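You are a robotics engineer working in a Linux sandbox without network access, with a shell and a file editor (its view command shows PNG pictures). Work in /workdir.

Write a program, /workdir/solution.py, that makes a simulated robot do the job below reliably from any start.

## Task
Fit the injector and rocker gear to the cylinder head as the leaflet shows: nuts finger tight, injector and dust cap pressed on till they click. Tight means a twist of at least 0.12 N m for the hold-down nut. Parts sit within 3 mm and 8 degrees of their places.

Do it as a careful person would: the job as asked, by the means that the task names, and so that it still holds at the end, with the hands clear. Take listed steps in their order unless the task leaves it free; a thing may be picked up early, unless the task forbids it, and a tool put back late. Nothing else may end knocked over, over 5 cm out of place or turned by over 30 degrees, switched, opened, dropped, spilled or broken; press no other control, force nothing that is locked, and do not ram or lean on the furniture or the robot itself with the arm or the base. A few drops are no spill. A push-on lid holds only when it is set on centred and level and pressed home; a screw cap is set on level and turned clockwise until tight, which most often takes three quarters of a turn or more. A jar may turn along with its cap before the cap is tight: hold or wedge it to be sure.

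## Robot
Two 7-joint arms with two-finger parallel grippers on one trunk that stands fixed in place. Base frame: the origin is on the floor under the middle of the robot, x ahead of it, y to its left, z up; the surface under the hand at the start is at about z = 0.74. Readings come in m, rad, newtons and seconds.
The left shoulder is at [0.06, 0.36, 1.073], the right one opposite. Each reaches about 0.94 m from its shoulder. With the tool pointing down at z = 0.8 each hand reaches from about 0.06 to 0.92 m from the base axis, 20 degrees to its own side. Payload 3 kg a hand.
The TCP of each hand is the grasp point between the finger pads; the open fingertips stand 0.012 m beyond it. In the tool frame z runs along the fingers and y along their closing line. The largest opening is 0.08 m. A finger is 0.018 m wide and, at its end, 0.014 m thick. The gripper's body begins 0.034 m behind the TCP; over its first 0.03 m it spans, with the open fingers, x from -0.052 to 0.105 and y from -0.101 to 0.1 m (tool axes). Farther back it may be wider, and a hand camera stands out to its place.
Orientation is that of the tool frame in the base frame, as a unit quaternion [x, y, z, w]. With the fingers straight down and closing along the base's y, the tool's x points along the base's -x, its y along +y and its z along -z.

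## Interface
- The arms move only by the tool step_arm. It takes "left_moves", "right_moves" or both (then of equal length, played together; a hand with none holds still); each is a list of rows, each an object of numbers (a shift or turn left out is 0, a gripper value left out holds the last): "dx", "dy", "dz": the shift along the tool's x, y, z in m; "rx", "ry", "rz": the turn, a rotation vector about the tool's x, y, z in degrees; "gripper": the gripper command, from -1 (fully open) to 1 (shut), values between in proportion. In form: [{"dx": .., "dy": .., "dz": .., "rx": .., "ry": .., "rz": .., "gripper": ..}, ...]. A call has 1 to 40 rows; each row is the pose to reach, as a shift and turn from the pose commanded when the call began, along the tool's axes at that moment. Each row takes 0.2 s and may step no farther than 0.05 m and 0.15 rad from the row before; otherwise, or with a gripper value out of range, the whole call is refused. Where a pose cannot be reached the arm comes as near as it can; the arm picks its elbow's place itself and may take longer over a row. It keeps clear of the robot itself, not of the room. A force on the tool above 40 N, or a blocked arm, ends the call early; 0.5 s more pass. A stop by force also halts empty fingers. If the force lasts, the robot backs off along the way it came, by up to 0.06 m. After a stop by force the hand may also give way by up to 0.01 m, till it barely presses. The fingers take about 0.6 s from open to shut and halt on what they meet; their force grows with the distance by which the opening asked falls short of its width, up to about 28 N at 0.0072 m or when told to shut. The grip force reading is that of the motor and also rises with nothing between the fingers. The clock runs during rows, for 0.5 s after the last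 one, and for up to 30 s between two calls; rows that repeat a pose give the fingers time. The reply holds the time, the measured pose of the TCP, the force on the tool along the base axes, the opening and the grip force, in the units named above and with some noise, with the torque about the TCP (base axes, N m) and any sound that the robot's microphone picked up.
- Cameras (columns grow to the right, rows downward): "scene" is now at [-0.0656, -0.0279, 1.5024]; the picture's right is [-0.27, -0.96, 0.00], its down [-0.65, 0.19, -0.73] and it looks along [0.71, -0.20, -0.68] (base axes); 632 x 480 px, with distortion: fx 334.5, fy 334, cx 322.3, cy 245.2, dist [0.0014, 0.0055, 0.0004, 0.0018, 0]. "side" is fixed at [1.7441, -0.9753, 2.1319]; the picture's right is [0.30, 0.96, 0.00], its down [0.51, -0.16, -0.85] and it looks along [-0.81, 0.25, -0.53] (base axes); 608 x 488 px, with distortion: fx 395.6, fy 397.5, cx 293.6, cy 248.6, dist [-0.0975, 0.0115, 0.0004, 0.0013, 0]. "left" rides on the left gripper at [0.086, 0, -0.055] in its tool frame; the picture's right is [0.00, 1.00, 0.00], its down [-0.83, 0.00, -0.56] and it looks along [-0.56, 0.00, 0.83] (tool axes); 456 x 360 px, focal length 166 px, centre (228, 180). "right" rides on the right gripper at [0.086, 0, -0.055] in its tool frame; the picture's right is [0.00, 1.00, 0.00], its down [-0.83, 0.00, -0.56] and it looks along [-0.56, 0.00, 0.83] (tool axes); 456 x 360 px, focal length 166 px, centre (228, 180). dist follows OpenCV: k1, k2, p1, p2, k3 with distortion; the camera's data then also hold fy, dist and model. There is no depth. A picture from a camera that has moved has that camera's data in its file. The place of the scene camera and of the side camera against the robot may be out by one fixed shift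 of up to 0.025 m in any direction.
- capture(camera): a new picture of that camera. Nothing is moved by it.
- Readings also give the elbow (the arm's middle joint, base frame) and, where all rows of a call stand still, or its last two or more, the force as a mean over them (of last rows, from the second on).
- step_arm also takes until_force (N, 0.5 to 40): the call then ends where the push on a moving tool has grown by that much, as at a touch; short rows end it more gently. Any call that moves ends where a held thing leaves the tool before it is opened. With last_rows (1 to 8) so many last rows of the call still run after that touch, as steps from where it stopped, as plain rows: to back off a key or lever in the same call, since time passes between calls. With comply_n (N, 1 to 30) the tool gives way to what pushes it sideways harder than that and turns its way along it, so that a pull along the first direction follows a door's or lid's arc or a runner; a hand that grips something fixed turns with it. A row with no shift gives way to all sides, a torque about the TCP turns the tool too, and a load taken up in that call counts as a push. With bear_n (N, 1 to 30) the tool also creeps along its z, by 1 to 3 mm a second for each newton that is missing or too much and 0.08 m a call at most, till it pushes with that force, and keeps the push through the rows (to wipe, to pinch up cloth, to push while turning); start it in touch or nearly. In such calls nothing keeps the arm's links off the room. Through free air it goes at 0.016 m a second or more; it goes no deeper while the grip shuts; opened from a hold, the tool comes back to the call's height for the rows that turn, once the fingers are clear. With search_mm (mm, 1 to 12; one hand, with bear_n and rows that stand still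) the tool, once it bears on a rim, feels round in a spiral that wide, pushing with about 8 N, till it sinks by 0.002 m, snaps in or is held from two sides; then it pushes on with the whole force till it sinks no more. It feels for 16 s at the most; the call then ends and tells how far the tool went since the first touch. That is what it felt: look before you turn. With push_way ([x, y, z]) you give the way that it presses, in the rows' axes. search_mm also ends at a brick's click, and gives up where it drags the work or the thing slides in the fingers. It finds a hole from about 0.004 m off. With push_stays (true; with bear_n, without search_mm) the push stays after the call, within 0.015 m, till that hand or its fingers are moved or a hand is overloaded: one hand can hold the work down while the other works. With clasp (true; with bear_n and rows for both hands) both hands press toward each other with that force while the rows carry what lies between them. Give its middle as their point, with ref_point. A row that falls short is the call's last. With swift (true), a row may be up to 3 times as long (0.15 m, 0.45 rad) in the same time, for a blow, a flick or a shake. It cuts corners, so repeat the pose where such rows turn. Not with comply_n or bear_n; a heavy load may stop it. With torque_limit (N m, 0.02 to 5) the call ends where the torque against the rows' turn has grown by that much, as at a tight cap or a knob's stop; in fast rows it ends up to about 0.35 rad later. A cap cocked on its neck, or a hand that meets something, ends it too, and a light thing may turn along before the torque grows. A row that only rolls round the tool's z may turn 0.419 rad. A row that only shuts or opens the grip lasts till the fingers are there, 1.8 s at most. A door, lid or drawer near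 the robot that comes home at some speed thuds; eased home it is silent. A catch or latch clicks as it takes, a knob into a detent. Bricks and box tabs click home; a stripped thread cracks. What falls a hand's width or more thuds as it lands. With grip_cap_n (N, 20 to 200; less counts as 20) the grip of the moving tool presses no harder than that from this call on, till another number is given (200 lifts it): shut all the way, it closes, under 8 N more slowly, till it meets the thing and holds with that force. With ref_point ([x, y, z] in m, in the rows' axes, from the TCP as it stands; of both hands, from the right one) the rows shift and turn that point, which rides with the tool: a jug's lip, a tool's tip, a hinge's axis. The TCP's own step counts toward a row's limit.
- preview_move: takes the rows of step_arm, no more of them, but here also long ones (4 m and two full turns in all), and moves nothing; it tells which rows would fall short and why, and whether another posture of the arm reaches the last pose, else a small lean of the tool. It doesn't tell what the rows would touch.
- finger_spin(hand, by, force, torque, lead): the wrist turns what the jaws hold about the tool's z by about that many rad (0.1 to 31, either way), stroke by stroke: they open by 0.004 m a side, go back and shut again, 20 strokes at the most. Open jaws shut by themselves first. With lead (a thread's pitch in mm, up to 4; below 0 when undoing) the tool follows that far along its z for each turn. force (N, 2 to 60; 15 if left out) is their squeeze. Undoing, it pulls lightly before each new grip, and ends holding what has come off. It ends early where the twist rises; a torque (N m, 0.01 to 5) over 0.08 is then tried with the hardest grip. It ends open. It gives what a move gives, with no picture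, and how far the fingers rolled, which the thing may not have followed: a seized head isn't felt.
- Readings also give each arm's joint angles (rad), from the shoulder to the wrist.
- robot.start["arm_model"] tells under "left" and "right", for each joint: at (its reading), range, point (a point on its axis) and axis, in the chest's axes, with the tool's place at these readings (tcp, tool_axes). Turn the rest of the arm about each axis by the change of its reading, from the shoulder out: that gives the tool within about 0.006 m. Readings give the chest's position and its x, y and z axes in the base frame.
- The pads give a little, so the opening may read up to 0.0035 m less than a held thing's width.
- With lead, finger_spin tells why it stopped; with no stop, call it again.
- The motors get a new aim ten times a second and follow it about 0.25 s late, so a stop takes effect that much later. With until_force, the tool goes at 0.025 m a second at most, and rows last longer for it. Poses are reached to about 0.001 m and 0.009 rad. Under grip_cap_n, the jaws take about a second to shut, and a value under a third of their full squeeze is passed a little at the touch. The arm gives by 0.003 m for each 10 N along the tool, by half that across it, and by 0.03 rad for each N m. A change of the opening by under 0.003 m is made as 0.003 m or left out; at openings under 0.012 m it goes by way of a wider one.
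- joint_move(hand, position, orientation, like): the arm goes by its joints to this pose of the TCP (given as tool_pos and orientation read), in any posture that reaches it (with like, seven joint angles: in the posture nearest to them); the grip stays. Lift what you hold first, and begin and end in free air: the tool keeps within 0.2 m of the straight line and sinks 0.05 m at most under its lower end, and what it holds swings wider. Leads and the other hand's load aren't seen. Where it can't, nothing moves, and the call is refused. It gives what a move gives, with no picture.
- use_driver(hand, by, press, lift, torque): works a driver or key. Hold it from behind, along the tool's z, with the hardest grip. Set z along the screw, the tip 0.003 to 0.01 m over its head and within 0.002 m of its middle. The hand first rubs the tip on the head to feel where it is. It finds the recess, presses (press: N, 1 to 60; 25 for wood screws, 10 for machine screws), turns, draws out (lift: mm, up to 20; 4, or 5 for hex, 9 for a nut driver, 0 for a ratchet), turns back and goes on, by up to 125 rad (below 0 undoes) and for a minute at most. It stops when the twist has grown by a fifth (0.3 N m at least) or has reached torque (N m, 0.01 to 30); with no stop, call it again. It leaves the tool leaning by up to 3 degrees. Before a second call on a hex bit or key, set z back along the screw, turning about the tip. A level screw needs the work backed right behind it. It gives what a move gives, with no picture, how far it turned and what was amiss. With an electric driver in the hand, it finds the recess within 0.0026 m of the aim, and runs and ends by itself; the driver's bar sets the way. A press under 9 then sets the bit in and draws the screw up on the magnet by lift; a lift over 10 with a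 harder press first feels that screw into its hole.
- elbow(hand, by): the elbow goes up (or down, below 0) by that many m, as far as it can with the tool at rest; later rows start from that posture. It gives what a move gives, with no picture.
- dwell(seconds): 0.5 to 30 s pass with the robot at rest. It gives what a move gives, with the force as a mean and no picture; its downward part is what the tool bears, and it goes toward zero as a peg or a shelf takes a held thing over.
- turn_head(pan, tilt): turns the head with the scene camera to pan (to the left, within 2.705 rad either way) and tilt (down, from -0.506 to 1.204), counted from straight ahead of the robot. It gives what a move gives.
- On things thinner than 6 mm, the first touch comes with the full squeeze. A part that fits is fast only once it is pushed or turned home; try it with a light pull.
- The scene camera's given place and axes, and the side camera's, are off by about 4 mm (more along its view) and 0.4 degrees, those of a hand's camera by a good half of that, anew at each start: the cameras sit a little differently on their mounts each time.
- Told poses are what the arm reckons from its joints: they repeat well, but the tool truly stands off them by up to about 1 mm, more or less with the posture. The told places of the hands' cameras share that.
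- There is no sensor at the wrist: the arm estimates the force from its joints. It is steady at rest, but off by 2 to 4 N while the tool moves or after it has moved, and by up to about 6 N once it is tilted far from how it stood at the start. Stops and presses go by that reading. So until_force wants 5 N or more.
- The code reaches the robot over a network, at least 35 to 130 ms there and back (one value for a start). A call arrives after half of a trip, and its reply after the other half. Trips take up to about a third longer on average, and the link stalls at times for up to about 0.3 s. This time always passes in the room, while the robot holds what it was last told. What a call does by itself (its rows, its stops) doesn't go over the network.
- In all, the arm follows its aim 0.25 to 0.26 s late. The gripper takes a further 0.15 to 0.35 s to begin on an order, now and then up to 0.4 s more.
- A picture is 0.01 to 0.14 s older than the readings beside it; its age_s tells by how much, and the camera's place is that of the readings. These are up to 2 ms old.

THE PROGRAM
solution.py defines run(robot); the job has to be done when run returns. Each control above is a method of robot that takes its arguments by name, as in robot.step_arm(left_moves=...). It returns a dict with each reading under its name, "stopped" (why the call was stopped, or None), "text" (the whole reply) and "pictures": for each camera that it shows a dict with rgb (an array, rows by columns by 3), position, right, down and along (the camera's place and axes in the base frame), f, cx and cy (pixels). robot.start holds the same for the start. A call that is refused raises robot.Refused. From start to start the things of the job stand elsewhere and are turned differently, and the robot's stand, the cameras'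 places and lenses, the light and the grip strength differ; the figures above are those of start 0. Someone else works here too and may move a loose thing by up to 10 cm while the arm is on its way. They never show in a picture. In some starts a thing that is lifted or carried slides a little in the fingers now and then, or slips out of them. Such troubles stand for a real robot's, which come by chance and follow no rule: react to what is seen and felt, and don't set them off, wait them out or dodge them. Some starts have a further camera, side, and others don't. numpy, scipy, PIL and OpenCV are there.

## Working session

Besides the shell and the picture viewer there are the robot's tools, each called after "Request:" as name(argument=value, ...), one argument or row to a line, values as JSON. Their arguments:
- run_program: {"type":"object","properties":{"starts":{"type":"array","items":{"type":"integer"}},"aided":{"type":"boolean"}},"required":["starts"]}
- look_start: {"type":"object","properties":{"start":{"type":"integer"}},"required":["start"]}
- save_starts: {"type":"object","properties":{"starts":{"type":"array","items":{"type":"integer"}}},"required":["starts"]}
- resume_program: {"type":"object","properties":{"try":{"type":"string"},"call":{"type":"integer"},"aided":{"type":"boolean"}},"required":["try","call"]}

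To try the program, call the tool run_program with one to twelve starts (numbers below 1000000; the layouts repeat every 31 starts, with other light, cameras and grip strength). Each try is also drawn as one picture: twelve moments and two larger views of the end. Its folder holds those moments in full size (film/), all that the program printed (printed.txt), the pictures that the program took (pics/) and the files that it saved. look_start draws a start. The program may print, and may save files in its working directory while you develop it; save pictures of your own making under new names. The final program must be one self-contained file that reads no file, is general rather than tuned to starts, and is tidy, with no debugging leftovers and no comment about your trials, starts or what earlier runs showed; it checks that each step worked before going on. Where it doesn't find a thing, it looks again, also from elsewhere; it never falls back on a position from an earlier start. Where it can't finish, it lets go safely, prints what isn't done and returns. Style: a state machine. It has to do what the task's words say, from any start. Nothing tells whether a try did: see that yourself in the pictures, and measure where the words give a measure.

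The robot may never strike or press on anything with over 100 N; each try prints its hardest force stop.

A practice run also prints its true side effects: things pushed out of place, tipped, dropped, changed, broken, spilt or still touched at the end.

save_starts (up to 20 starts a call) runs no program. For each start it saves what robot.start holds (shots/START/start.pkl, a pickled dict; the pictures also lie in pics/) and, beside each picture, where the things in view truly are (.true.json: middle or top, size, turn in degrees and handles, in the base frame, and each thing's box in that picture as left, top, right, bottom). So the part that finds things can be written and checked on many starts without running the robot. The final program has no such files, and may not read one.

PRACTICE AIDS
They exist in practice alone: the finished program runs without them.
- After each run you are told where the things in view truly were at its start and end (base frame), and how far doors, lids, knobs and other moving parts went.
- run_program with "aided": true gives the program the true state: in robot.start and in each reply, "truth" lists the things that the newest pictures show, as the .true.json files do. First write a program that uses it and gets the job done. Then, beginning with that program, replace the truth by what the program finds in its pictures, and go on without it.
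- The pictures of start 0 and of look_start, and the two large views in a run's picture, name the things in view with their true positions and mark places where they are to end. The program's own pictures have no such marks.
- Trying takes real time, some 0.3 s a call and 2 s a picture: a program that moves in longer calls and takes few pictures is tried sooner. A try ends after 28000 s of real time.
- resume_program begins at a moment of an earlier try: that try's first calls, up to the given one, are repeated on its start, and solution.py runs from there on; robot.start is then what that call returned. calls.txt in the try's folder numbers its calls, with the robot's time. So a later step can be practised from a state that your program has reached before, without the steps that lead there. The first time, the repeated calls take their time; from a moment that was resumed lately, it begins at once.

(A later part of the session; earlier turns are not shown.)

```bash
cd /workdir && cat src/20_parts.py
```

```text
# ---------------------------------------------------------------- the work

TABLE = 0.74
BOARD = 8 * MM
DOWN = spin(y=np.pi)
VALVES = ((14, 34), (-38, 34), (38, -34), (-14, -34))


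def head_shape():
    """The cylinder head; its origin is on the table under the injector bore."""
    solids = [box(-90, 110, -76, 76, 94, 104.2, 17.8), box(-92, 112, -108, 108, 0, 8.5),
              rod(32, 102, 124), box(60, 93, -54, 54, 102, 121),
              rod(24.3, 102, 142.3, -66), rod(9.5, 142.3, 169, -66)]
    hulls = [box(-89, 109, -75, 75, 8, 94, 18)]
    for y in (34, -34):
        solids.append(rod(8.9, 121, 200, 76, y))
    for x, y in VALVES:
        solids += [rod(28.5, 144.7, 147.7, x, y), rod(7.2, 147.7, 157.5, x, y)]
        hulls.append(rod(28, 102, 144.7, x, y, corners=12))
    rims = [rim(18.6, 124), rim(14.5, 104.2, -70, 56), rim(14.5, 104.2, -70, -56)]
    return Shape(solids, rims, hulls, 2.5 * MM)


def rocker_shape(length):
    arm = [(-length - 7, 17.1), (-10, 10.7), (-10, 22), (-length - 1, 23.4), (-length - 7, 21.7)]
    tail = [(10, 10.7), (42, 14.8), (42, 20.6), (10, 22)]
    return Shape([box(-11.6, 11.6, -14, 14, 0, 23, 2), rod(17, -16.2, 16.2, 0, 12.4, ALONG_Y),
                  Solid(arm, -7.5, 7.5, ALONG_Y), Solid(tail, -7.5, 7.5, ALONG_Y),
                  rod(8, 6, 30, 35), rod(12.6, 20.6, 26.4, 35), rod(12, 7.5, 11.5, -length)],
                 [rim(10.6, 23), rim(10.6, 0, facing=-1)], [rod(7, 11.5, 18, -length, corners=8)])


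def board_shape(half_x, half_y, *solids):
    return Shape([box(-half_x, half_x, -half_y, half_y, 0, 8), *solids], spacing=4 * MM)


class Pinch:
    """A way to hold a part: the point between the pads, the jaws' heading and the part's width."""

    def __init__(self, x, z, width, heading=0.0, cost=0.0):
        self.frame = shift(x * MM, 0, z * MM) @ spin(z=heading * DEG)
        self.width, self.cost = width * MM, cost


def rocker_pinches(*along_arm):
    return [Pinch(0, 10, 32.4)] + [Pinch(x, 15, 15, cost=0.5 + abs(x) / 25) for x in (25, *along_arm)]


class Kind:
    """A sort of part. It looks the same after a turn by period; a period of 0 means round."""

    def __init__(self, name, shape, period, pinches, rolls=(0, 90, -90, 180)):
        self.name, self.shape, self.period, self.pinches = name, shape, period, pinches
        self.rolls = np.array(rolls) * DEG
        self.turns = np.array([spin(z=turn) for turn in np.arange(0, 2 * np.pi - 1e-6, period or 15 * DEG)])
        self.skin = shape.skin(4 * MM)
        self.centre = np.average([solid.centre for solid in shape.solids], 0,
                                 [np.ptp(solid.corners, axis=0).prod() for solid in shape.solids])
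        self.size = np.ptp(shape.corners, axis=0)
        self.is_small = self.size.max() < 0.03
        self.reaches = (3, 2) if self.is_small else (6, 4, 3, 2)


class Part:
    """A loose part and where it was last seen."""

    def __init__(self, kind, frame):
        self.kind, self.frame = kind, frame

    @property
    def middle(self):
        return carry(self.frame, self.kind.shape.middle)


HEAD = head_shape()
TUBE = Shape([rod(27, 8, 96)])
INJECTOR_BOARD = board_shape(95, 100)
ROCKER_BOARD = board_shape(100, 115, box(-49, -35, 64, 80, 8, 15.5), box(-25, -11, 0, 16, 8, 15.5),
                           rod(8, 8, 18, 45, 72), rod(8, 8, 18, 45, 8))
BOARDS = (INJECTOR_BOARD, ROCKER_BOARD)
LEAFLET = Shape([Solid([(0, 0), (193, 0), (152, 265), (149, 265)], -210, 210, ALONG_Y)], spacing=6 * MM)
INJECTOR = Kind("injector", Shape([rod(7, 0, 15), rod(18, 15, 84.9), rod(26, 84.9, 102.3),
                                   rod(19.3, 102.3, 146), rod(11.8, 146, 158)]),
                0, [Pinch(0, 125, 19.2)])
CLAMP = Kind("clamp", Shape([rod(34.8, 0, 11.3), rod(25.8, 0, 11.3, -66), box(-56, -12, -8.5, 8.5, 0.5, 10.5)],
                            [rim(d, z, x, facing=side) for d, x in ((21, 0), (11, -66))
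                             for z, side in ((11.3, 1), (0, -1))]),
             2 * np.pi, [Pinch(-35, 7, 17)] + [Pinch(x, 7, width, heading, 2) for x, width in ((0, 34.8), (-66, 25.8))
                                               for heading in (0, 45, 90, 135)], rolls=(0,))
NUT = Kind("nut", Shape([rod(19.4, 0, 2.7), rod(17.3, 2.7, 12.6, corners=6)],
                        [rim(10.2, 12.6), rim(10.2, 0, facing=-1)], spacing=MM),
           np.pi / 3, [Pinch(0, 7.5, 15)])
BRIDGE = Kind("bridge", Shape([box(-34, 34, -7.5, 7.5, 0, 11.2, 5.5), rod(14, 11.2, 14.2)],
                              [rim(8.5, 0, x, facing=-1) for x in (26, -26)]),
              np.pi, [Pinch(x, 7, 15, cost=abs(x) / 25) for x in (0, 10, -10, 20, -20)] + [Pinch(0, 7, 68, 90, 3)])
PEDESTAL = Kind("pedestal", Shape([box(-51.3, 51.3, -16.1, 16.1, 0, 38.5), box(-50.2, 50.2, 14.3, 16.5, 38.5, 42.9),
                                   box(-50.2, 50.2, -16.5, -14.3, 38.5, 42.9)],
                                  [rim(10.9, z, x, facing=side) for x in (33.8, -33.8)
                                   for z, side in ((38.5, 1), (0, -1))]),
                np.pi, [Pinch(x, 32, 33, cost=abs(x) / 25) for x in (0, 18, -18, 38, -38)])
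LONG_ROCKER = Kind("long rocker", rocker_shape(88), 2 * np.pi, rocker_pinches(-25, -50, -75))
SHORT_ROCKER = Kind("short rocker", rocker_shape(64), 2 * np.pi, rocker_pinches(-25, -50))
CAP = Kind("dust cap", Shape([rod(17.5, 0, 14.5)], [rim(12, 0, facing=-1)], spacing=MM),
           0, [Pinch(0, 7.5, 17.5)])


class Step:
    """One picture of the leaflet: a part, its seat on the head and how it is made fast.

    The part meets its counterpart at entry above the seat, and may be let go at slack above it."""

    def __init__(self, name, kind, x, y, z, entry, finish=None, heading=0.0, slack=0.0):
        self.name, self.kind, self.finish = name, kind, finish
        self.seat = shift(x * MM, y * MM, z * MM) @ spin(z=heading)
        self.entry, self.slack = entry * MM, slack * MM


STEPS = (
    Step("injector", INJECTOR, 0, 0, 40, 84, "press"),
    Step("clamp", CLAMP, 0, 0, 142, 56, slack=4),
    Step("clamp nut", NUT, -66, 0, 154, 15, "tighten"),
    Step("left bridge", BRIDGE, -12, 34, 153, 5),
    Step("right bridge", BRIDGE, 12, -34, 153, 5),
    Step("pedestal", PEDESTAL, 76, 0, 121.5, 79, heading=np.pi / 2, slack=6),
    Step("long rocker", LONG_ROCKER, 76, 34, 161.5, 39),
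    Step("short rocker", SHORT_ROCKER, 76, -34, 161.5, 39),
    Step("left rocker nut", NUT, 76, 34, 185, 15, "tighten"),
    Step("right rocker nut", NUT, 76, -34, 185, 15, "tighten"),
    Step("dust cap", CAP, 0, 0, 186, 12, "press"),
)
```

```bash
cd /workdir && cat src/30_vision.py src/35_atlas.py
```

```text
# ---------------------------------------------------------------- pictures and edge fitting

CAMERA_PITCH = 34.18 * DEG
CAMERA_MOUNT = pose((0.0857, 0, -0.0547), np.array([
    [0, -np.cos(CAMERA_PITCH), -np.sin(CAMERA_PITCH)],
    [1, 0, 0],
    [0, -np.sin(CAMERA_PITCH), np.cos(CAMERA_PITCH)]]))
LAST_FREE_ROW = 306


def finger_solids(opening):
    """The two fingers in the tool frame."""
    solids = []
    for side in (1, -1):
        inner = opening / MM / 2
        for outline in ([(0, -6.5), (15, -6.5), (13, 12), (0, 12)],
                        [(6, -6), (15, -42), (28, -42), (28, -26), (15, 0)]):
            outline = np.array(outline, float) + (inner, 0)
            solids.append(Solid((outline * (side, 1))[::side], -9.5, 9.5, ALONG_X))
    return solids


class View:
    """One picture of a hand camera, with the pose that the tool had."""

    def __init__(self, picture, opening, mount):
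        axes = Rotation.from_matrix(np.array([picture[k] for k in ("right", "down", "along")]).T)
        self.tool = pose(picture["position"], axes.as_matrix()) @ inverse(CAMERA_MOUNT)
        self.mount = mount
        self.rgb = np.asarray(picture["rgb"], np.float32)
        self.smooth = cv2.GaussianBlur(self.rgb, (0, 0), 0.6)
        self.focal = picture["f"]
        self.centre = np.array([picture["cx"], picture["cy"]]) - 0.5
        self.fingers = finger_solids(opening)

    @property
    def camera(self):
        return self.tool @ self.mount

    def pixels(self, points):
        """Where points, given in the camera's frame, fall in the picture."""
        return points[..., :2] / np.maximum(points[..., 2:], 1e-3) * self.focal + self.centre

    def project(self, points):
        return self.pixels(carry(inverse(self.camera), points))

    def rays(self, pixels):
        flat = (np.atleast_2d(pixels) - self.centre) / self.focal
        return unit(np.c_[flat, np.ones(len(flat))] @ self.camera[:3, :3].T)

    def on_level(self, pixels, height):
        rays, eye = self.rays(pixels), self.camera[:3, 3]
        return eye + rays * ((height - eye[2]) / np.minimum(rays[:, 2], -1e-3))[:, None]

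    def sample(self, pixels, image=None):
        pixels = np.asarray(pixels, np.float32)
        flat = pixels.reshape(len(pixels), -1, 2)
        image = self.smooth if image is None else image
        values = cv2.remap(image, flat, None, cv2.INTER_LINEAR, borderMode=cv2.BORDER_REPLICATE)
        return values.reshape(pixels.shape[:-1] + image.shape[2:])

    def free_pixels(self, bodies=()):
        """Marks the pixels that show neither the hand nor one of the bodies."""
        free = np.zeros(self.rgb.shape[:2], np.uint8)
        free[1:LAST_FREE_ROW, 1:-1] = 1
        corners = [carry(self.tool, finger.corners) for finger in self.fingers]
        corners += [carry(frame, solid.corners) for shape, frame in bodies for solid in shape.solids]
        for points in corners:
            local = carry(inverse(self.camera), points)
            if local[:, 2].max() > 0.02:
                outline = np.clip(self.pixels(local), -20000, 20000).round().astype(np.int32)
                cv2.fillConvexPoly(free, cv2.convexHull(outline), 0)
        return cv2.erode(free, np.ones((5, 5)))

    def shows(self, points, others=(), skin=1.0 * MM):
        """Which points are in the picture, behind neither the fingers nor the other bodies."""
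        local = carry(inverse(self.camera), points)
        pixels = self.pixels(local)
        free = ((local[:, 2] > 0.02) & (pixels > 4).all(1)
                & (pixels < (self.rgb.shape[1] - 5, LAST_FREE_ROW)).all(1))
        in_tool = carry(inverse(self.tool), points)
        for finger in self.fingers:
            free[free] = ~finger.hides(self.mount[:3, 3], in_tool[free], skin)
        for shape, frame in others:
            back = inverse(frame)
            free[free] = ~shape.hides(carry(back, self.camera[:3, 3]), carry(back, points[free]), skin / 2)
        return free


class Edges:
    """The model's visible edge points in one view, each matched to a step in the picture."""

    def __init__(self, view, shape, frame, reach, others=()):
        shown, outline = shape.seen_from(carry(inverse(frame), view.camera[:3, 3]))
        free = view.shows(carry(frame, shape.points[shown]), others)
        self.view, self.index, self.outline = view, shown[free], outline[free]
        self.points = shape.points[self.index]
        self.count = len(self.index)
        if not self.count:
            return
        to_camera = inverse(view.camera) @ frame
        self.at = view.pixels(carry(to_camera, self.points))
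        run = view.pixels(carry(to_camera, self.points + 1e-4 * shape.tangents[self.index])) - self.at
        self.size = np.minimum(np.linalg.norm(run, axis=1) * shape.lengths[self.index] / 1e-4, 3.0)
        self.normal = unit(run)[:, ::-1] * (1, -1)
        self.search(unit(run), reach)

    def search(self, tangent, reach):
        offsets = np.arange(-reach - 1.5, reach + 1.6, 0.5)
        line = self.at[:, None] + offsets[:, None] * self.normal[:, None]
        profile = sum(self.view.sample(line + k * tangent[:, None]) for k in (-0.8, 0, 0.8)) / 3
        level = (profile[:, 2:] + profile[:, :-2]).mean(2) / 2
        steps = np.linalg.norm(profile[:, 2:] - profile[:, :-2], axis=2) / np.sqrt((level + 30) / 130)
        middle, offsets = steps[:, 1:-1], offsets[2:-2]
        peaks = (middle >= steps[:, :-2]) & (middle > steps[:, 2:])
        merit = np.where(peaks, middle / (middle + 25), 0) * np.exp(-0.5 * (offsets / (0.7 * reach)) ** 2)
        best, rows = merit.argmax(1), np.arange(self.count)
        before, peak, after = (steps[rows, best + k] for k in range(3))
        self.offset = offsets[best] + 0.25 * (after - before) / np.maximum(2 * peak - before - after, 1e-6)
        self.strength = np.where(peaks[rows, best], peak ** 2 / (peak ** 2 + 12.0 ** 2), 0)
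        self.offset = np.where(self.strength > 0, self.offset, 0)
        self.found = self.at + self.offset[:, None] * self.normal

    def misses(self, to_camera):
        return ((self.view.pixels(carry(to_camera, self.points)) - self.found) * self.normal).sum(1)

    def slopes(self, to_camera, pivot):
        """How the misses grow as the body moves in a frame that is given in the camera's."""
        points = carry(to_camera, self.points)
        depthwise = -(self.normal * points[:, :2]).sum(1) / points[:, 2]
        push = np.c_[self.normal, depthwise] * (self.view.focal / points[:, 2:]) @ pivot[:3, :3]
        return np.c_[push, np.cross(carry(inverse(pivot), points), push)]

    def weights(self, misses, scale):
        return self.size * self.strength / (1 + (misses / scale) ** 2) ** 2


class Fit:
    """Moves a shape until its edges lie on those in the pictures.

    The spread tells how far it may shift and turn in the pivot's axes. With mount_spread, the
    mount of the camera that took the views is fitted as well."""

    def __init__(self, shape, frame, views, spread, reaches, others=(), pivot=None, mount_spread=None):
        self.shape, self.views, self.others = shape, views, tuple(others)
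        self.pivot = pose(carry(frame, shape.middle)) if pivot is None else pivot
        self.start, self.motion = inverse(self.pivot) @ frame, np.eye(4)
        self.spread = np.r_[spread, () if mount_spread is None else mount_spread]
        for reach in reaches:
            self.matches = self.match(reach)
            for _ in range(3):
                self.improve(max(0.7, reach / 2.5))

    @property
    def frame(self):
        return self.pivot @ self.motion @ self.start

    def match(self, reach):
        matches = [Edges(view, self.shape, self.frame, reach, self.others) for view in self.views]
        return [edges for edges in matches if edges.count]

    def improve(self, scale):
        with_mount = len(self.spread) > 6
        state = np.r_[self.motion[:3, 3], turn_of(self.motion)]
        if with_mount:
            mount = self.views[0].mount
            state = np.r_[state, mount[:3, 3] - CAMERA_MOUNT[:3, 3], turn_of(mount @ inverse(CAMERA_MOUNT))]
        firmness, pull = np.diag(self.spread ** -2.0), state / self.spread ** 2
        for edges in self.matches:
            back = inverse(edges.view.camera)
            to_camera = back @ self.frame
            misses = edges.misses(to_camera)
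            slopes = edges.slopes(to_camera, back @ self.pivot @ pose(self.motion[:3, 3]))
            if with_mount:
                slopes = np.c_[slopes, -edges.slopes(to_camera, pose(turn=mount[:3, :3].T))]
            weights = 0.5 * edges.weights(misses, scale)
            firmness += slopes.T @ (slopes * weights[:, None])
            pull += slopes.T @ (weights * misses)
        step = -np.linalg.solve(firmness, pull)
        self.motion = nudged(self.motion, step[:6])
        if with_mount:
            mount[:] = nudged(mount, step[6:])

    def tallies(self):
        """For each view, the length of the edges that should show and of those that do."""
        tallies = []
        for edges in self.match(1.5):
            size = edges.size * np.where(edges.outline, 1.0, 0.7)
            tallies.append((size.sum(), (size * edges.strength * np.exp(-(edges.offset / 0.9) ** 2)).sum()))
        return np.array(tallies).reshape(-1, 2)

    @property
    def support(self):
        expected, found = self.tallies.sum(0)
        return found / (expected + 10)

    @property
    def merit(self):
        """The length of the edges that show, less a share of all those that should."""
        return self.tallies.sum(0) @ (-0.3, 1)


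# ---------------------------------------------------------------- finding things on the table

class Atlas:
    """Pictures laid onto level planes over the table, in which the outlines of things are sought.

    The things' middles lie within half of the centre, and they reach no farther than radius."""

    def __init__(self, views, bodies, centre, half, radius, cell=2.5 * MM):
        self.views, self.cell, self.layer, self.margin = views, cell, 1.6 * cell, int(radius / cell) + 1
        axes = [np.arange(c - h - radius, c + h + radius, cell, dtype=np.float32) for c, h in zip(centre, half)]
        self.places = np.stack(np.meshgrid(*axes, indexing="ij"), -1)
        self.middles = self.places[self.margin:-self.margin, self.margin:-self.margin]
        self.free = [view.free_pixels(bodies) for view in views]
        self.layers = {}

    def laid(self, height):
        """Each picture's colours on a level plane, and how much each cell of it is worth."""
        points = np.dstack([self.places, np.full(self.places.shape[:2], height, np.float32)])
        for view, free in zip(self.views, self.free):
            local = cv2.transform(points, inverse(view.camera)[:3])
            pixels = view.pixels(local).astype(np.float32)
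            drop = view.camera[2, 3] - height
            sharpness = (drop / np.maximum(local[..., 2], 0.02) / np.linalg.norm(local, axis=2)) ** 2
            worth = cv2.remap(free, pixels, None, cv2.INTER_NEAREST) * (local[..., 2] > 0.03) * sharpness
            if worth.any():
                yield cv2.remap(view.rgb, pixels, None, cv2.INTER_LINEAR), worth.astype(np.float32)

    def edges(self, layer):
        """The direction of the edges on a layer, as cosine and sine of twice their angle."""
        if layer not in self.layers:
            total, weight = np.zeros((2, *self.places.shape[:2]), np.float32), 0.5
            for colours, worth in self.laid(TABLE + layer * self.layer):
                tones = np.sqrt(colours + 10)
                along_x, along_y = (cv2.Sobel(tones, -1, *order) for order in ((0, 1), (1, 0)))
                xx, yy, xy = (cv2.transform(product, np.ones((1, 3)))
                              for product in (along_x ** 2, along_y ** 2, along_x * along_y))
                total += np.array([xx - yy, 2 * xy]) * (worth / (xx + yy + 25))
                weight = weight + worth
            self.layers[layer] = total / weight
        return self.layers[layer]

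    def yellowness(self, height):
        """How much less blue than green a level plane shows, compared with most of it."""
        total, weight = np.zeros(self.places.shape[:2], np.float32), 0.3
        for colours, worth in self.laid(height):
            tint = np.log((colours[..., 1] + 12) / (colours[..., 2] + 12))
            total += (tint - np.percentile(tint[worth > 0.1 * worth.max()], 60)) * worth
            weight = weight + worth
        return total / weight

    def summed(self, field, points, weights):
        """The weighted sum of the field over the points, as they are moved to each cell."""
        rows, columns = self.middles.shape[:2]
        total = np.zeros((rows, columns), np.float32)
        for (row, column), weight in zip(np.round(points[:, :2] / self.cell).astype(int) + self.margin, weights):
            cv2.scaleAdd(field[row:row + rows, column:column + columns], weight, total, total)
        return total

    def votes(self, shape, frame):
        """How well the shape's upper edges match the pictures if it is moved to each cell."""
        up = frame[2, :3]
        upper = shape.sharp & (np.maximum(shape.first @ up, shape.second @ up) > 0.45)
        points = carry(frame, shape.points[upper])
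        across = shape.tangents[upper] @ frame[:2, :3].T
        angles, lengths = np.arctan2(across[:, 0], -across[:, 1]), shape.lengths[upper]
        layers = np.round((points[:, 2] - TABLE) / self.layer).astype(int)
        return sum(self.summed(field, points[layers == layer], (lengths * wave(2 * angles))[layers == layer])
                   for layer in np.unique(layers)
                   for field, wave in zip(self.edges(layer), (np.cos, np.sin))) / lengths.sum()

    def best(self, frames, merit_of, count):
        """The merits and poses of the best places to which one of the frames can be moved."""
        merit = np.full(self.middles.shape[:2], -1, np.float32)
        which = np.zeros(merit.shape, int)
        for index, frame in enumerate(frames):
            votes = merit_of(frame)
            which[votes > merit] = index
            merit = np.maximum(merit, votes)
        size = 2 * int(12 * MM / self.cell) + 1
        tops = np.argwhere((merit >= cv2.dilate(merit, np.ones((size, size)))) & (merit > 0))
        tops = sorted(map(tuple, tops), key=lambda cell: -merit[cell])[:count]
        return [(merit[cell], shift(*self.middles[cell]) @ frames[which[cell]]) for cell in tops]

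    def outlines(self, shape, headings, count=1, roll=0.0, floors=(TABLE,)):
        """The likeliest poses of a shape that lies, rolled by so much, on one of the floors."""
        rolled = spin(x=roll) @ shift(*-shape.middle)
        lift = -carry(rolled, shape.corners)[:, 2].min()
        frames = [shift(z=floor + lift) @ spin(z=heading) @ rolled for floor in floors for heading in headings]
        return [frame for _, frame in self.best(frames, functools.partial(self.votes, shape), count)]

    def yellow_spots(self, count):
        """The middles of small yellow things."""
        def merit_of(frame):
            blurred = cv2.GaussianBlur(np.maximum(self.yellowness(frame[2, 3]), 0), (0, 0), 5 * MM / self.cell)
            return blurred[self.margin:-self.margin, self.margin:-self.margin]
        frames = [shift(z=TABLE + height * MM) for height in (7, 11, 15)]
        return [frame[:3, 3] for merit, frame in self.best(frames, merit_of, count) if merit > 0.08]

    def paper_edges(self, width, headings, count):
        """The poses of straight edges behind which the wood gives way to paper of that width."""
        paleness = -self.yellowness(TABLE)
        along = np.arange(-width / 2 - 0.04, width / 2 + 0.04, self.cell)
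        strips = np.array([(x, y, 0) for x in np.array([-9, -5, 5, 9]) * MM for y in along])
        weights = np.sign(strips[:, 0]) * np.where(np.abs(strips[:, 1]) < width / 2, 1, -1) / len(along)
        frames = [shift(z=TABLE) @ spin(z=heading) for heading in headings]
        edges = self.best(frames, lambda frame: self.summed(paleness, carry(frame, strips), weights), count)
        return [frame for _, frame in edges]
```

```bash
cd /workdir && cat src/37_locate.py src/40_arm.py
```

```text
LOOSE = (4 * MM, 4 * MM, 3 * MM, 0.15, 0.15, 0.2)
LEANING = (4 * MM, 4 * MM, 1 * MM, 0.02, 0.02, 0.2)
LEVEL = (4 * MM, 4 * MM, 0.4 * MM, 0.002, 0.002, 0.2)
FLOORS = (TABLE, TABLE + BOARD)
LOOKALIKES = ((INJECTOR,), (PEDESTAL,), (CLAMP,), (LONG_ROCKER, SHORT_ROCKER), (BRIDGE,), (NUT, CAP))


def lookalikes(kind):
    return next(kinds for kinds in LOOKALIKES if kind in kinds)


def nearby(bodies, point, radius):
    return [(shape, frame) for shape, frame in bodies if shape.distance(carry(inverse(frame), [point]))[0] < radius]


def yellow_outline(view, point):
    """The convex outline of the yellow patch that lies nearest to the point in a picture."""
    pixel = view.project(point)
    radius = int(28 * MM * view.focal / np.linalg.norm(view.camera[:3, 3] - point))
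    corner = np.round(pixel).astype(int) - radius
    if not view.shows(point[None])[0]:
        return None
    patch = cv2.getRectSubPix(view.smooth, (2 * radius + 1,) * 2, (corner + radius).astype(float))
    tint = np.log((patch[..., 1] + 12) / (patch[..., 2] + 12))
    ground = np.percentile(np.r_[tint[0], tint[-1], tint[:, 0], tint[:, -1]], 75)
    contrast = np.percentile(tint, 97) - ground
    yellow = (tint > ground + max(0.35 * contrast, 0.12)).astype(np.uint8)
    outlines = [cv2.convexHull(contour)[:, 0] + corner
                for contour in cv2.findContours(yellow, cv2.RETR_EXTERNAL, cv2.CHAIN_APPROX_NONE)[0]]
    outlines = [outline.astype(np.float32) for outline in outlines]
    return min((outline for outline in outlines if cv2.contourArea(outline) > (0.35 * radius) ** 2),
               key=lambda outline: np.linalg.norm(centroid(outline) - pixel), default=None)


def centroid(outline):
    moments = cv2.moments(outline)
    return np.array([moments["m10"], moments["m01"]]) / moments["m00"]


def crossing(lines, height, firmly):
    """The point nearest to the lines of sight, held to about that height."""
    firmness = np.diag([1e-6, 1e-6, firmly]) + sum(np.eye(3) - np.outer(ray, ray) for _, ray in lines)
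    return np.linalg.solve(firmness, firmly * height * UP + sum(eye - ray * (ray @ eye) for eye, ray in lines))


def settled(kind, frame, relief):
    """The pose in which a part comes to rest if it is let down from the given one."""
    centre = carry(frame, kind.centre)
    points = carry(frame, kind.skin) - centre
    rest = linprog((1, 0, 0), -np.c_[np.ones(len(points)), points[:, :2]], points[:, 2] - relief.heights(points + centre),
                   bounds=((None, None), (-0.25, 0.25), (-0.25, 0.25))).x
    return pose((*centre[:2], rest[0]), (rest[2], -rest[1], 0)) @ shift(*-centre) @ frame


class Scene:
    """Close views of a place, with what is known to stand about it."""

    def __init__(self, views, point, bodies):
        self.views, self.point, self.bodies = views, point, nearby(bodies, point, 0.15)
        self.ground = Relief([body for body in self.bodies if body[0] in (HEAD, *BOARDS)])

    def fit(self, kind, frame, spread, reaches):
        return Fit(kind.shape, frame, self.views, spread, reaches, self.bodies)

    def credit(self, kind, fit):
        """The merit of a fit, less for one that floats over the ground or sinks into it."""
        skin = carry(fit.frame, kind.skin)
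        floors = np.array([self.ground.heights(skin + (x, y, 0)) for x, y in circle(2 * MM, corners=4)])
        fault = max((skin[:, 2] - floors.max(0)).min(), (floors.min(0) - skin[:, 2]).max())
        return fit.merit / (1 + (max(fault - 1 * MM, 0) / (3 * MM)) ** 2)

    def at_rest(self, kind, free):
        """The credit and the fit of the part as it would settle, unless the free fit is clearly better."""
        options = [(0.8 * self.credit(kind, free), free)]
        for aside in (0,) if kind.is_small else (0, -2 * MM, 2 * MM):
            frame = settled(kind, free.frame @ shift(y=aside), self.ground)
            rest = self.fit(kind, frame, LEVEL if lean_of(frame) < 0.01 else LEANING, (2.5, 2, 1.5))
            options.append((self.credit(kind, rest), rest))
        return max(options, key=lambda option: option[0])

    def follow(self, part):
        """The fit of a part that is thought to lie as it did."""
        kind = part.kind
        spread = LEVEL if lean_of(part.frame) < 0.01 else LEANING
        return self.at_rest(kind, self.fit(kind, part.frame, spread, (kind.reaches[0] + 2, *kind.reaches, 1.5)))[1]

    def recognise(self, kinds):
        """Which of the kinds lies here, and the fit that tells how."""
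        guesses = [guess for kind in kinds for guess in self.small_guesses(kind)] if kinds[0].is_small \
            else self.large_guesses(kinds)
        rough = [(odds, kind, self.fit(kind, frame, spread, kind.reaches)) for kind, frame, spread, odds in guesses]
        rough.sort(key=lambda option: -option[0] * self.credit(*option[1:]))
        best = (0, None, None)
        for odds, kind, fit in rough[:5]:
            credit, fit = self.at_rest(kind, fit)
            if credit * odds > best[0]:
                best = (credit * odds, kind, fit)
        return best[1:]

    def small_guesses(self, kind):
        """The ways in which a nut or a cap may stand, lie or lean on an edge."""
        outlines = [(view, yellow_outline(view, self.point)) for view in self.views]
        lines = [(view.camera[:3, 3], view.rays(centroid(outline))[0])
                 for view, outline in outlines if outline is not None]
        if not lines:
            return
        middle, headings = crossing(lines, self.point[2], 0.02), range(0, 360, 30)
        leans = [(0, 0, 1.0), (180, 0, 0.75)] + [(103 if kind is NUT else 90, heading, 0.9) for heading in headings]
        if np.ptp(self.ground.heights(middle + np.c_[circle(10 * MM), np.zeros(32)])) > 3 * MM:
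            leans += [(33, heading, 1.0) for heading in headings]
        for (lean, heading, odds), turn in itertools.product(leans, (0, 20, 40) if kind is NUT else (0,)):
            attitude = spin(z=heading * DEG) @ spin(x=lean * DEG) @ spin(z=turn * DEG) @ shift(*-kind.shape.middle)
            height = middle[2] - self.ground.headroom(middle + carry(attitude, kind.skin) * (0.7, 0.7, 1), 0)
            spread = (*LEANING[:3], *LOOSE[3:]) if lean % 180 else LEVEL
            yield kind, pose(crossing(lines, height, 100)) @ attitude, spread, odds

    def large_guesses(self, kinds):
        """The ways in which one of the larger parts may lie, by the outlines that show."""
        screens = [body for body in self.bodies if body[0] not in BOARDS]
        atlas = Atlas(self.views, screens, self.point[:2], (0.03, 0.03), 0.075, 1.5 * MM)
        for roll in kinds[0].rolls:
            headings = np.arange(0, 2 * np.pi if roll else kinds[0].period, 6 * DEG)
            frames = [frame for kind in kinds for frame in atlas.outlines(kind.shape, headings, 2, roll, FLOORS)]
            for kind, frame in itertools.product(kinds, frames):
                for start in (frame, settled(kind, frame, self.ground)):
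                    yield kind, start, LOOSE, 0.5 if roll else 1.0


def calibrated_head(head, views):
    """Fits the mount of the camera that took the views, together with the head's pose."""
    mount, results = views[0].mount, []
    for offset in np.vstack([np.zeros(3), 4 * MM * np.eye(3), -4 * MM * np.eye(3)]):
        mount[:] = shift(*offset) @ CAMERA_MOUNT
        fit = Fit(HEAD, head, views, (5 * MM, 5 * MM, 0.5 * MM, 0.001, 0.001, 0.03),
                  (10, 8, 6, 4, 3, 2, 1.5, 1.5), mount_spread=(3 * MM,) * 3 + (0.005,) * 3)
        results.append((fit.support, fit.frame, mount.copy()))
    support, head, mount[:] = max(results, key=lambda result: result[0])
    return head, support


# ---------------------------------------------------------------- the arms

WIDEST = 0.08
FINGERTIP = 12 * MM
BODY_SKIN = np.vstack([solid.skin(6 * MM) for solid in (
    box(-20, 20, -102, 102, -50, -34), box(-31, 31, -102, 102, -110, -50), box(-52, -28, -16, 16, -85, -43),
    box(72, 107, -13, 13, -85, -46), box(25, 80, -13, 13, -100, -62))])
WRIST_SKIN = rod(100, -270, -110, corners=16).skin(15 * MM)
FOREARM_SKIN = rod(120, -60, 300, corners=16).skin(15 * MM)


class Setback(Exception):
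    """Something did not go as planned; the job recovers from it and tries again."""


@functools.lru_cache(maxsize=None)
def finger_skin(millimetres):
    return np.vstack([solid.skin(2.5 * MM) for solid in finger_solids(millimetres * MM)])


class Link:
    """The robot, with its latest readings."""

    def __init__(self, robot):
        self.robot, self.readings = robot, dict(robot.start)

    def call(self, control, **arguments):
        try:
            reply = getattr(self.robot, control)(**arguments)
        except self.robot.Refused as refusal:
            raise Setback(f"{control} was refused: {refusal}") from refusal
        self.readings.update(reply)
        return reply


class Arm:
    """One arm with its gripper and hand camera."""

    def __init__(self, link, name):
        self.link, self.name, self.side = link, name, 1 if name == "left" else -1
        self.shoulder = np.array(link.readings["chest position"]) + (0.06, 0.36 * self.side, 0)
        self.rest = pose((0.36, 0.52 * self.side, TABLE + 0.4)) @ DOWN
        self.mount = CAMERA_MOUNT.copy()
        self.camera_offsets = []
        self.head = None

    def reading(self, name):
        return self.link.readings[f"{self.name}_{name}"]

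    @property
    def tool(self):
        return pose(self.reading("tool_pos"), Rotation.from_quat(self.reading("orientation")).as_matrix())

    @property
    def opening(self):
        return self.reading("width")

    def look(self):
        picture = self.link.call("capture", camera=self.name)["pictures"][self.name]
        view = View(picture, self.opening, self.mount)
        self.camera_offsets.append(view.tool[:3, 3] - self.tool[:3, 3])
        view.tool[:3, 3] -= np.median(self.camera_offsets, axis=0)
        return view

    # What the arm can reach

    def attitude(self, tool):
        """The tool's lean as a rotation vector, its heading, and that heading from the wrist's middle."""
        lean = swing(-UP, tool[:3, 2])
        outward = tool[:3, 3] - 0.2 * tool[:3, 2] - self.shoulder
        middle = np.arctan2(outward[1], outward[0]) - self.side * np.pi / 4
        roll = wrap(yaw_of(spin(*-lean) @ tool @ DOWN) - middle)
        return lean, middle + roll, roll

    def wrist(self, tool):
        flange = tool[:3, 3] - 0.207 * tool[:3, 2]
        inward = self.shoulder - flange
        return flange + 0.088 * unit(inward - tool[:3, 2] * (inward @ tool[:3, 2]))

    def strain(self, tool):
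        """Nought for an easy pose, growing toward the arm's limits and infinite beyond them."""
        lean, _, roll = self.attitude(tool)
        stretch = np.linalg.norm(self.wrist(tool) - self.shoulder)
        lean, across = np.linalg.norm(lean), -self.side * tool[1, 3]
        if not 0.27 < stretch < 0.713 or abs(roll) > 2.6 or lean > 52 * DEG or across > 0.36:
            return np.inf
        return (max(stretch - 0.66, 0) / 0.05) ** 2 + (roll / 2.4) ** 4 + (lean / 0.6) ** 2 + 2 * max(across, 0)

    def forearm(self, tool):
        """Points on the wrist and on the forearm, whose elbow stands above its line to the shoulder."""
        wrist = self.wrist(tool)
        link = pose(wrist, swing(UP, unit(self.shoulder - wrist)))
        return np.vstack([carry(tool, WRIST_SKIN), carry(link, FOREARM_SKIN)])

    # Moving

    def between(self, start, goal, step=0.045, turn=0.13):
        """Poses from start to goal that keep the wrist's roll within its range."""
        (lean0, heading0, _), (lean1, heading1, _) = self.attitude(start), self.attitude(goal)
        angle = np.linalg.norm(lean1 - lean0) + abs(heading1 - heading0)
        count = int(max(gap(start, goal) / step, angle / turn)) + 1
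        return [pose(start[:3, 3] + t * (goal[:3, 3] - start[:3, 3]), lean0 + t * (lean1 - lean0))
                @ spin(z=heading0 + t * (heading1 - heading0)) @ DOWN
                for t in np.arange(1, count + 1) / count]

    def rows(self, poses, opening=None):
        back, rows = inverse(self.tool), []
        for target in poses:
            change = back @ target
            values = np.r_[change[:3, 3], turn_of(change) / DEG].tolist()
            rows.append(dict(zip(("dx", "dy", "dz", "rx", "ry", "rz"), values)))
            if opening is not None:
                rows[-1]["gripper"] = float(1 - 2 * np.clip(opening / WIDEST, 0, 1))
        return rows

    def play(self, rows, **options):
        return self.link.call("step_arm", **{f"{self.name}_moves": rows}, **options)

    def move(self, *goals, opening=None, step=0.045):
        """Moves through free air."""
        legs = zip((self.tool,) + goals, goals)
        poses = [target for start, goal in legs for target in self.between(start, goal, step)]
        for first in range(0, len(poses), 20):
            chunk = poses[first:first + 20]
            stopped = self.play(self.rows(chunk, opening))["stopped"]
            if not stopped and not self.is_at(chunk[-1], 3 * MM):
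                stopped = self.play(self.rows(self.between(self.tool, chunk[-1], step)[:20]))["stopped"]
            if stopped or not self.is_at(chunk[-1], 8 * MM):
                raise Setback(f"the {self.name} arm did not get there ({stopped or 'fell short'})")

    def is_at(self, goal, within):
        return gap(self.tool, goal) < within and np.linalg.norm(turn_of(inverse(goal) @ self.tool)) < 10 * within

    def settle(self, goal):
        """Moves to the goal and works off what the arm lags."""
        for _ in range(3):
            self.move(goal, step=0.02)
            if self.is_at(goal, 0.3 * MM):
                return

    def feel(self, goal, force):
        """Moves slowly to the goal, or until something is touched; tells whether it was."""
        poses = self.between(self.tool, goal, 5 * MM)
        return any(self.play(self.rows(poses[first:first + 40]), until_force=force)["stopped"]
                   for first in range(0, len(poses), 40))

    def grip(self, opening):
        self.play(self.rows([self.tool], opening))
```

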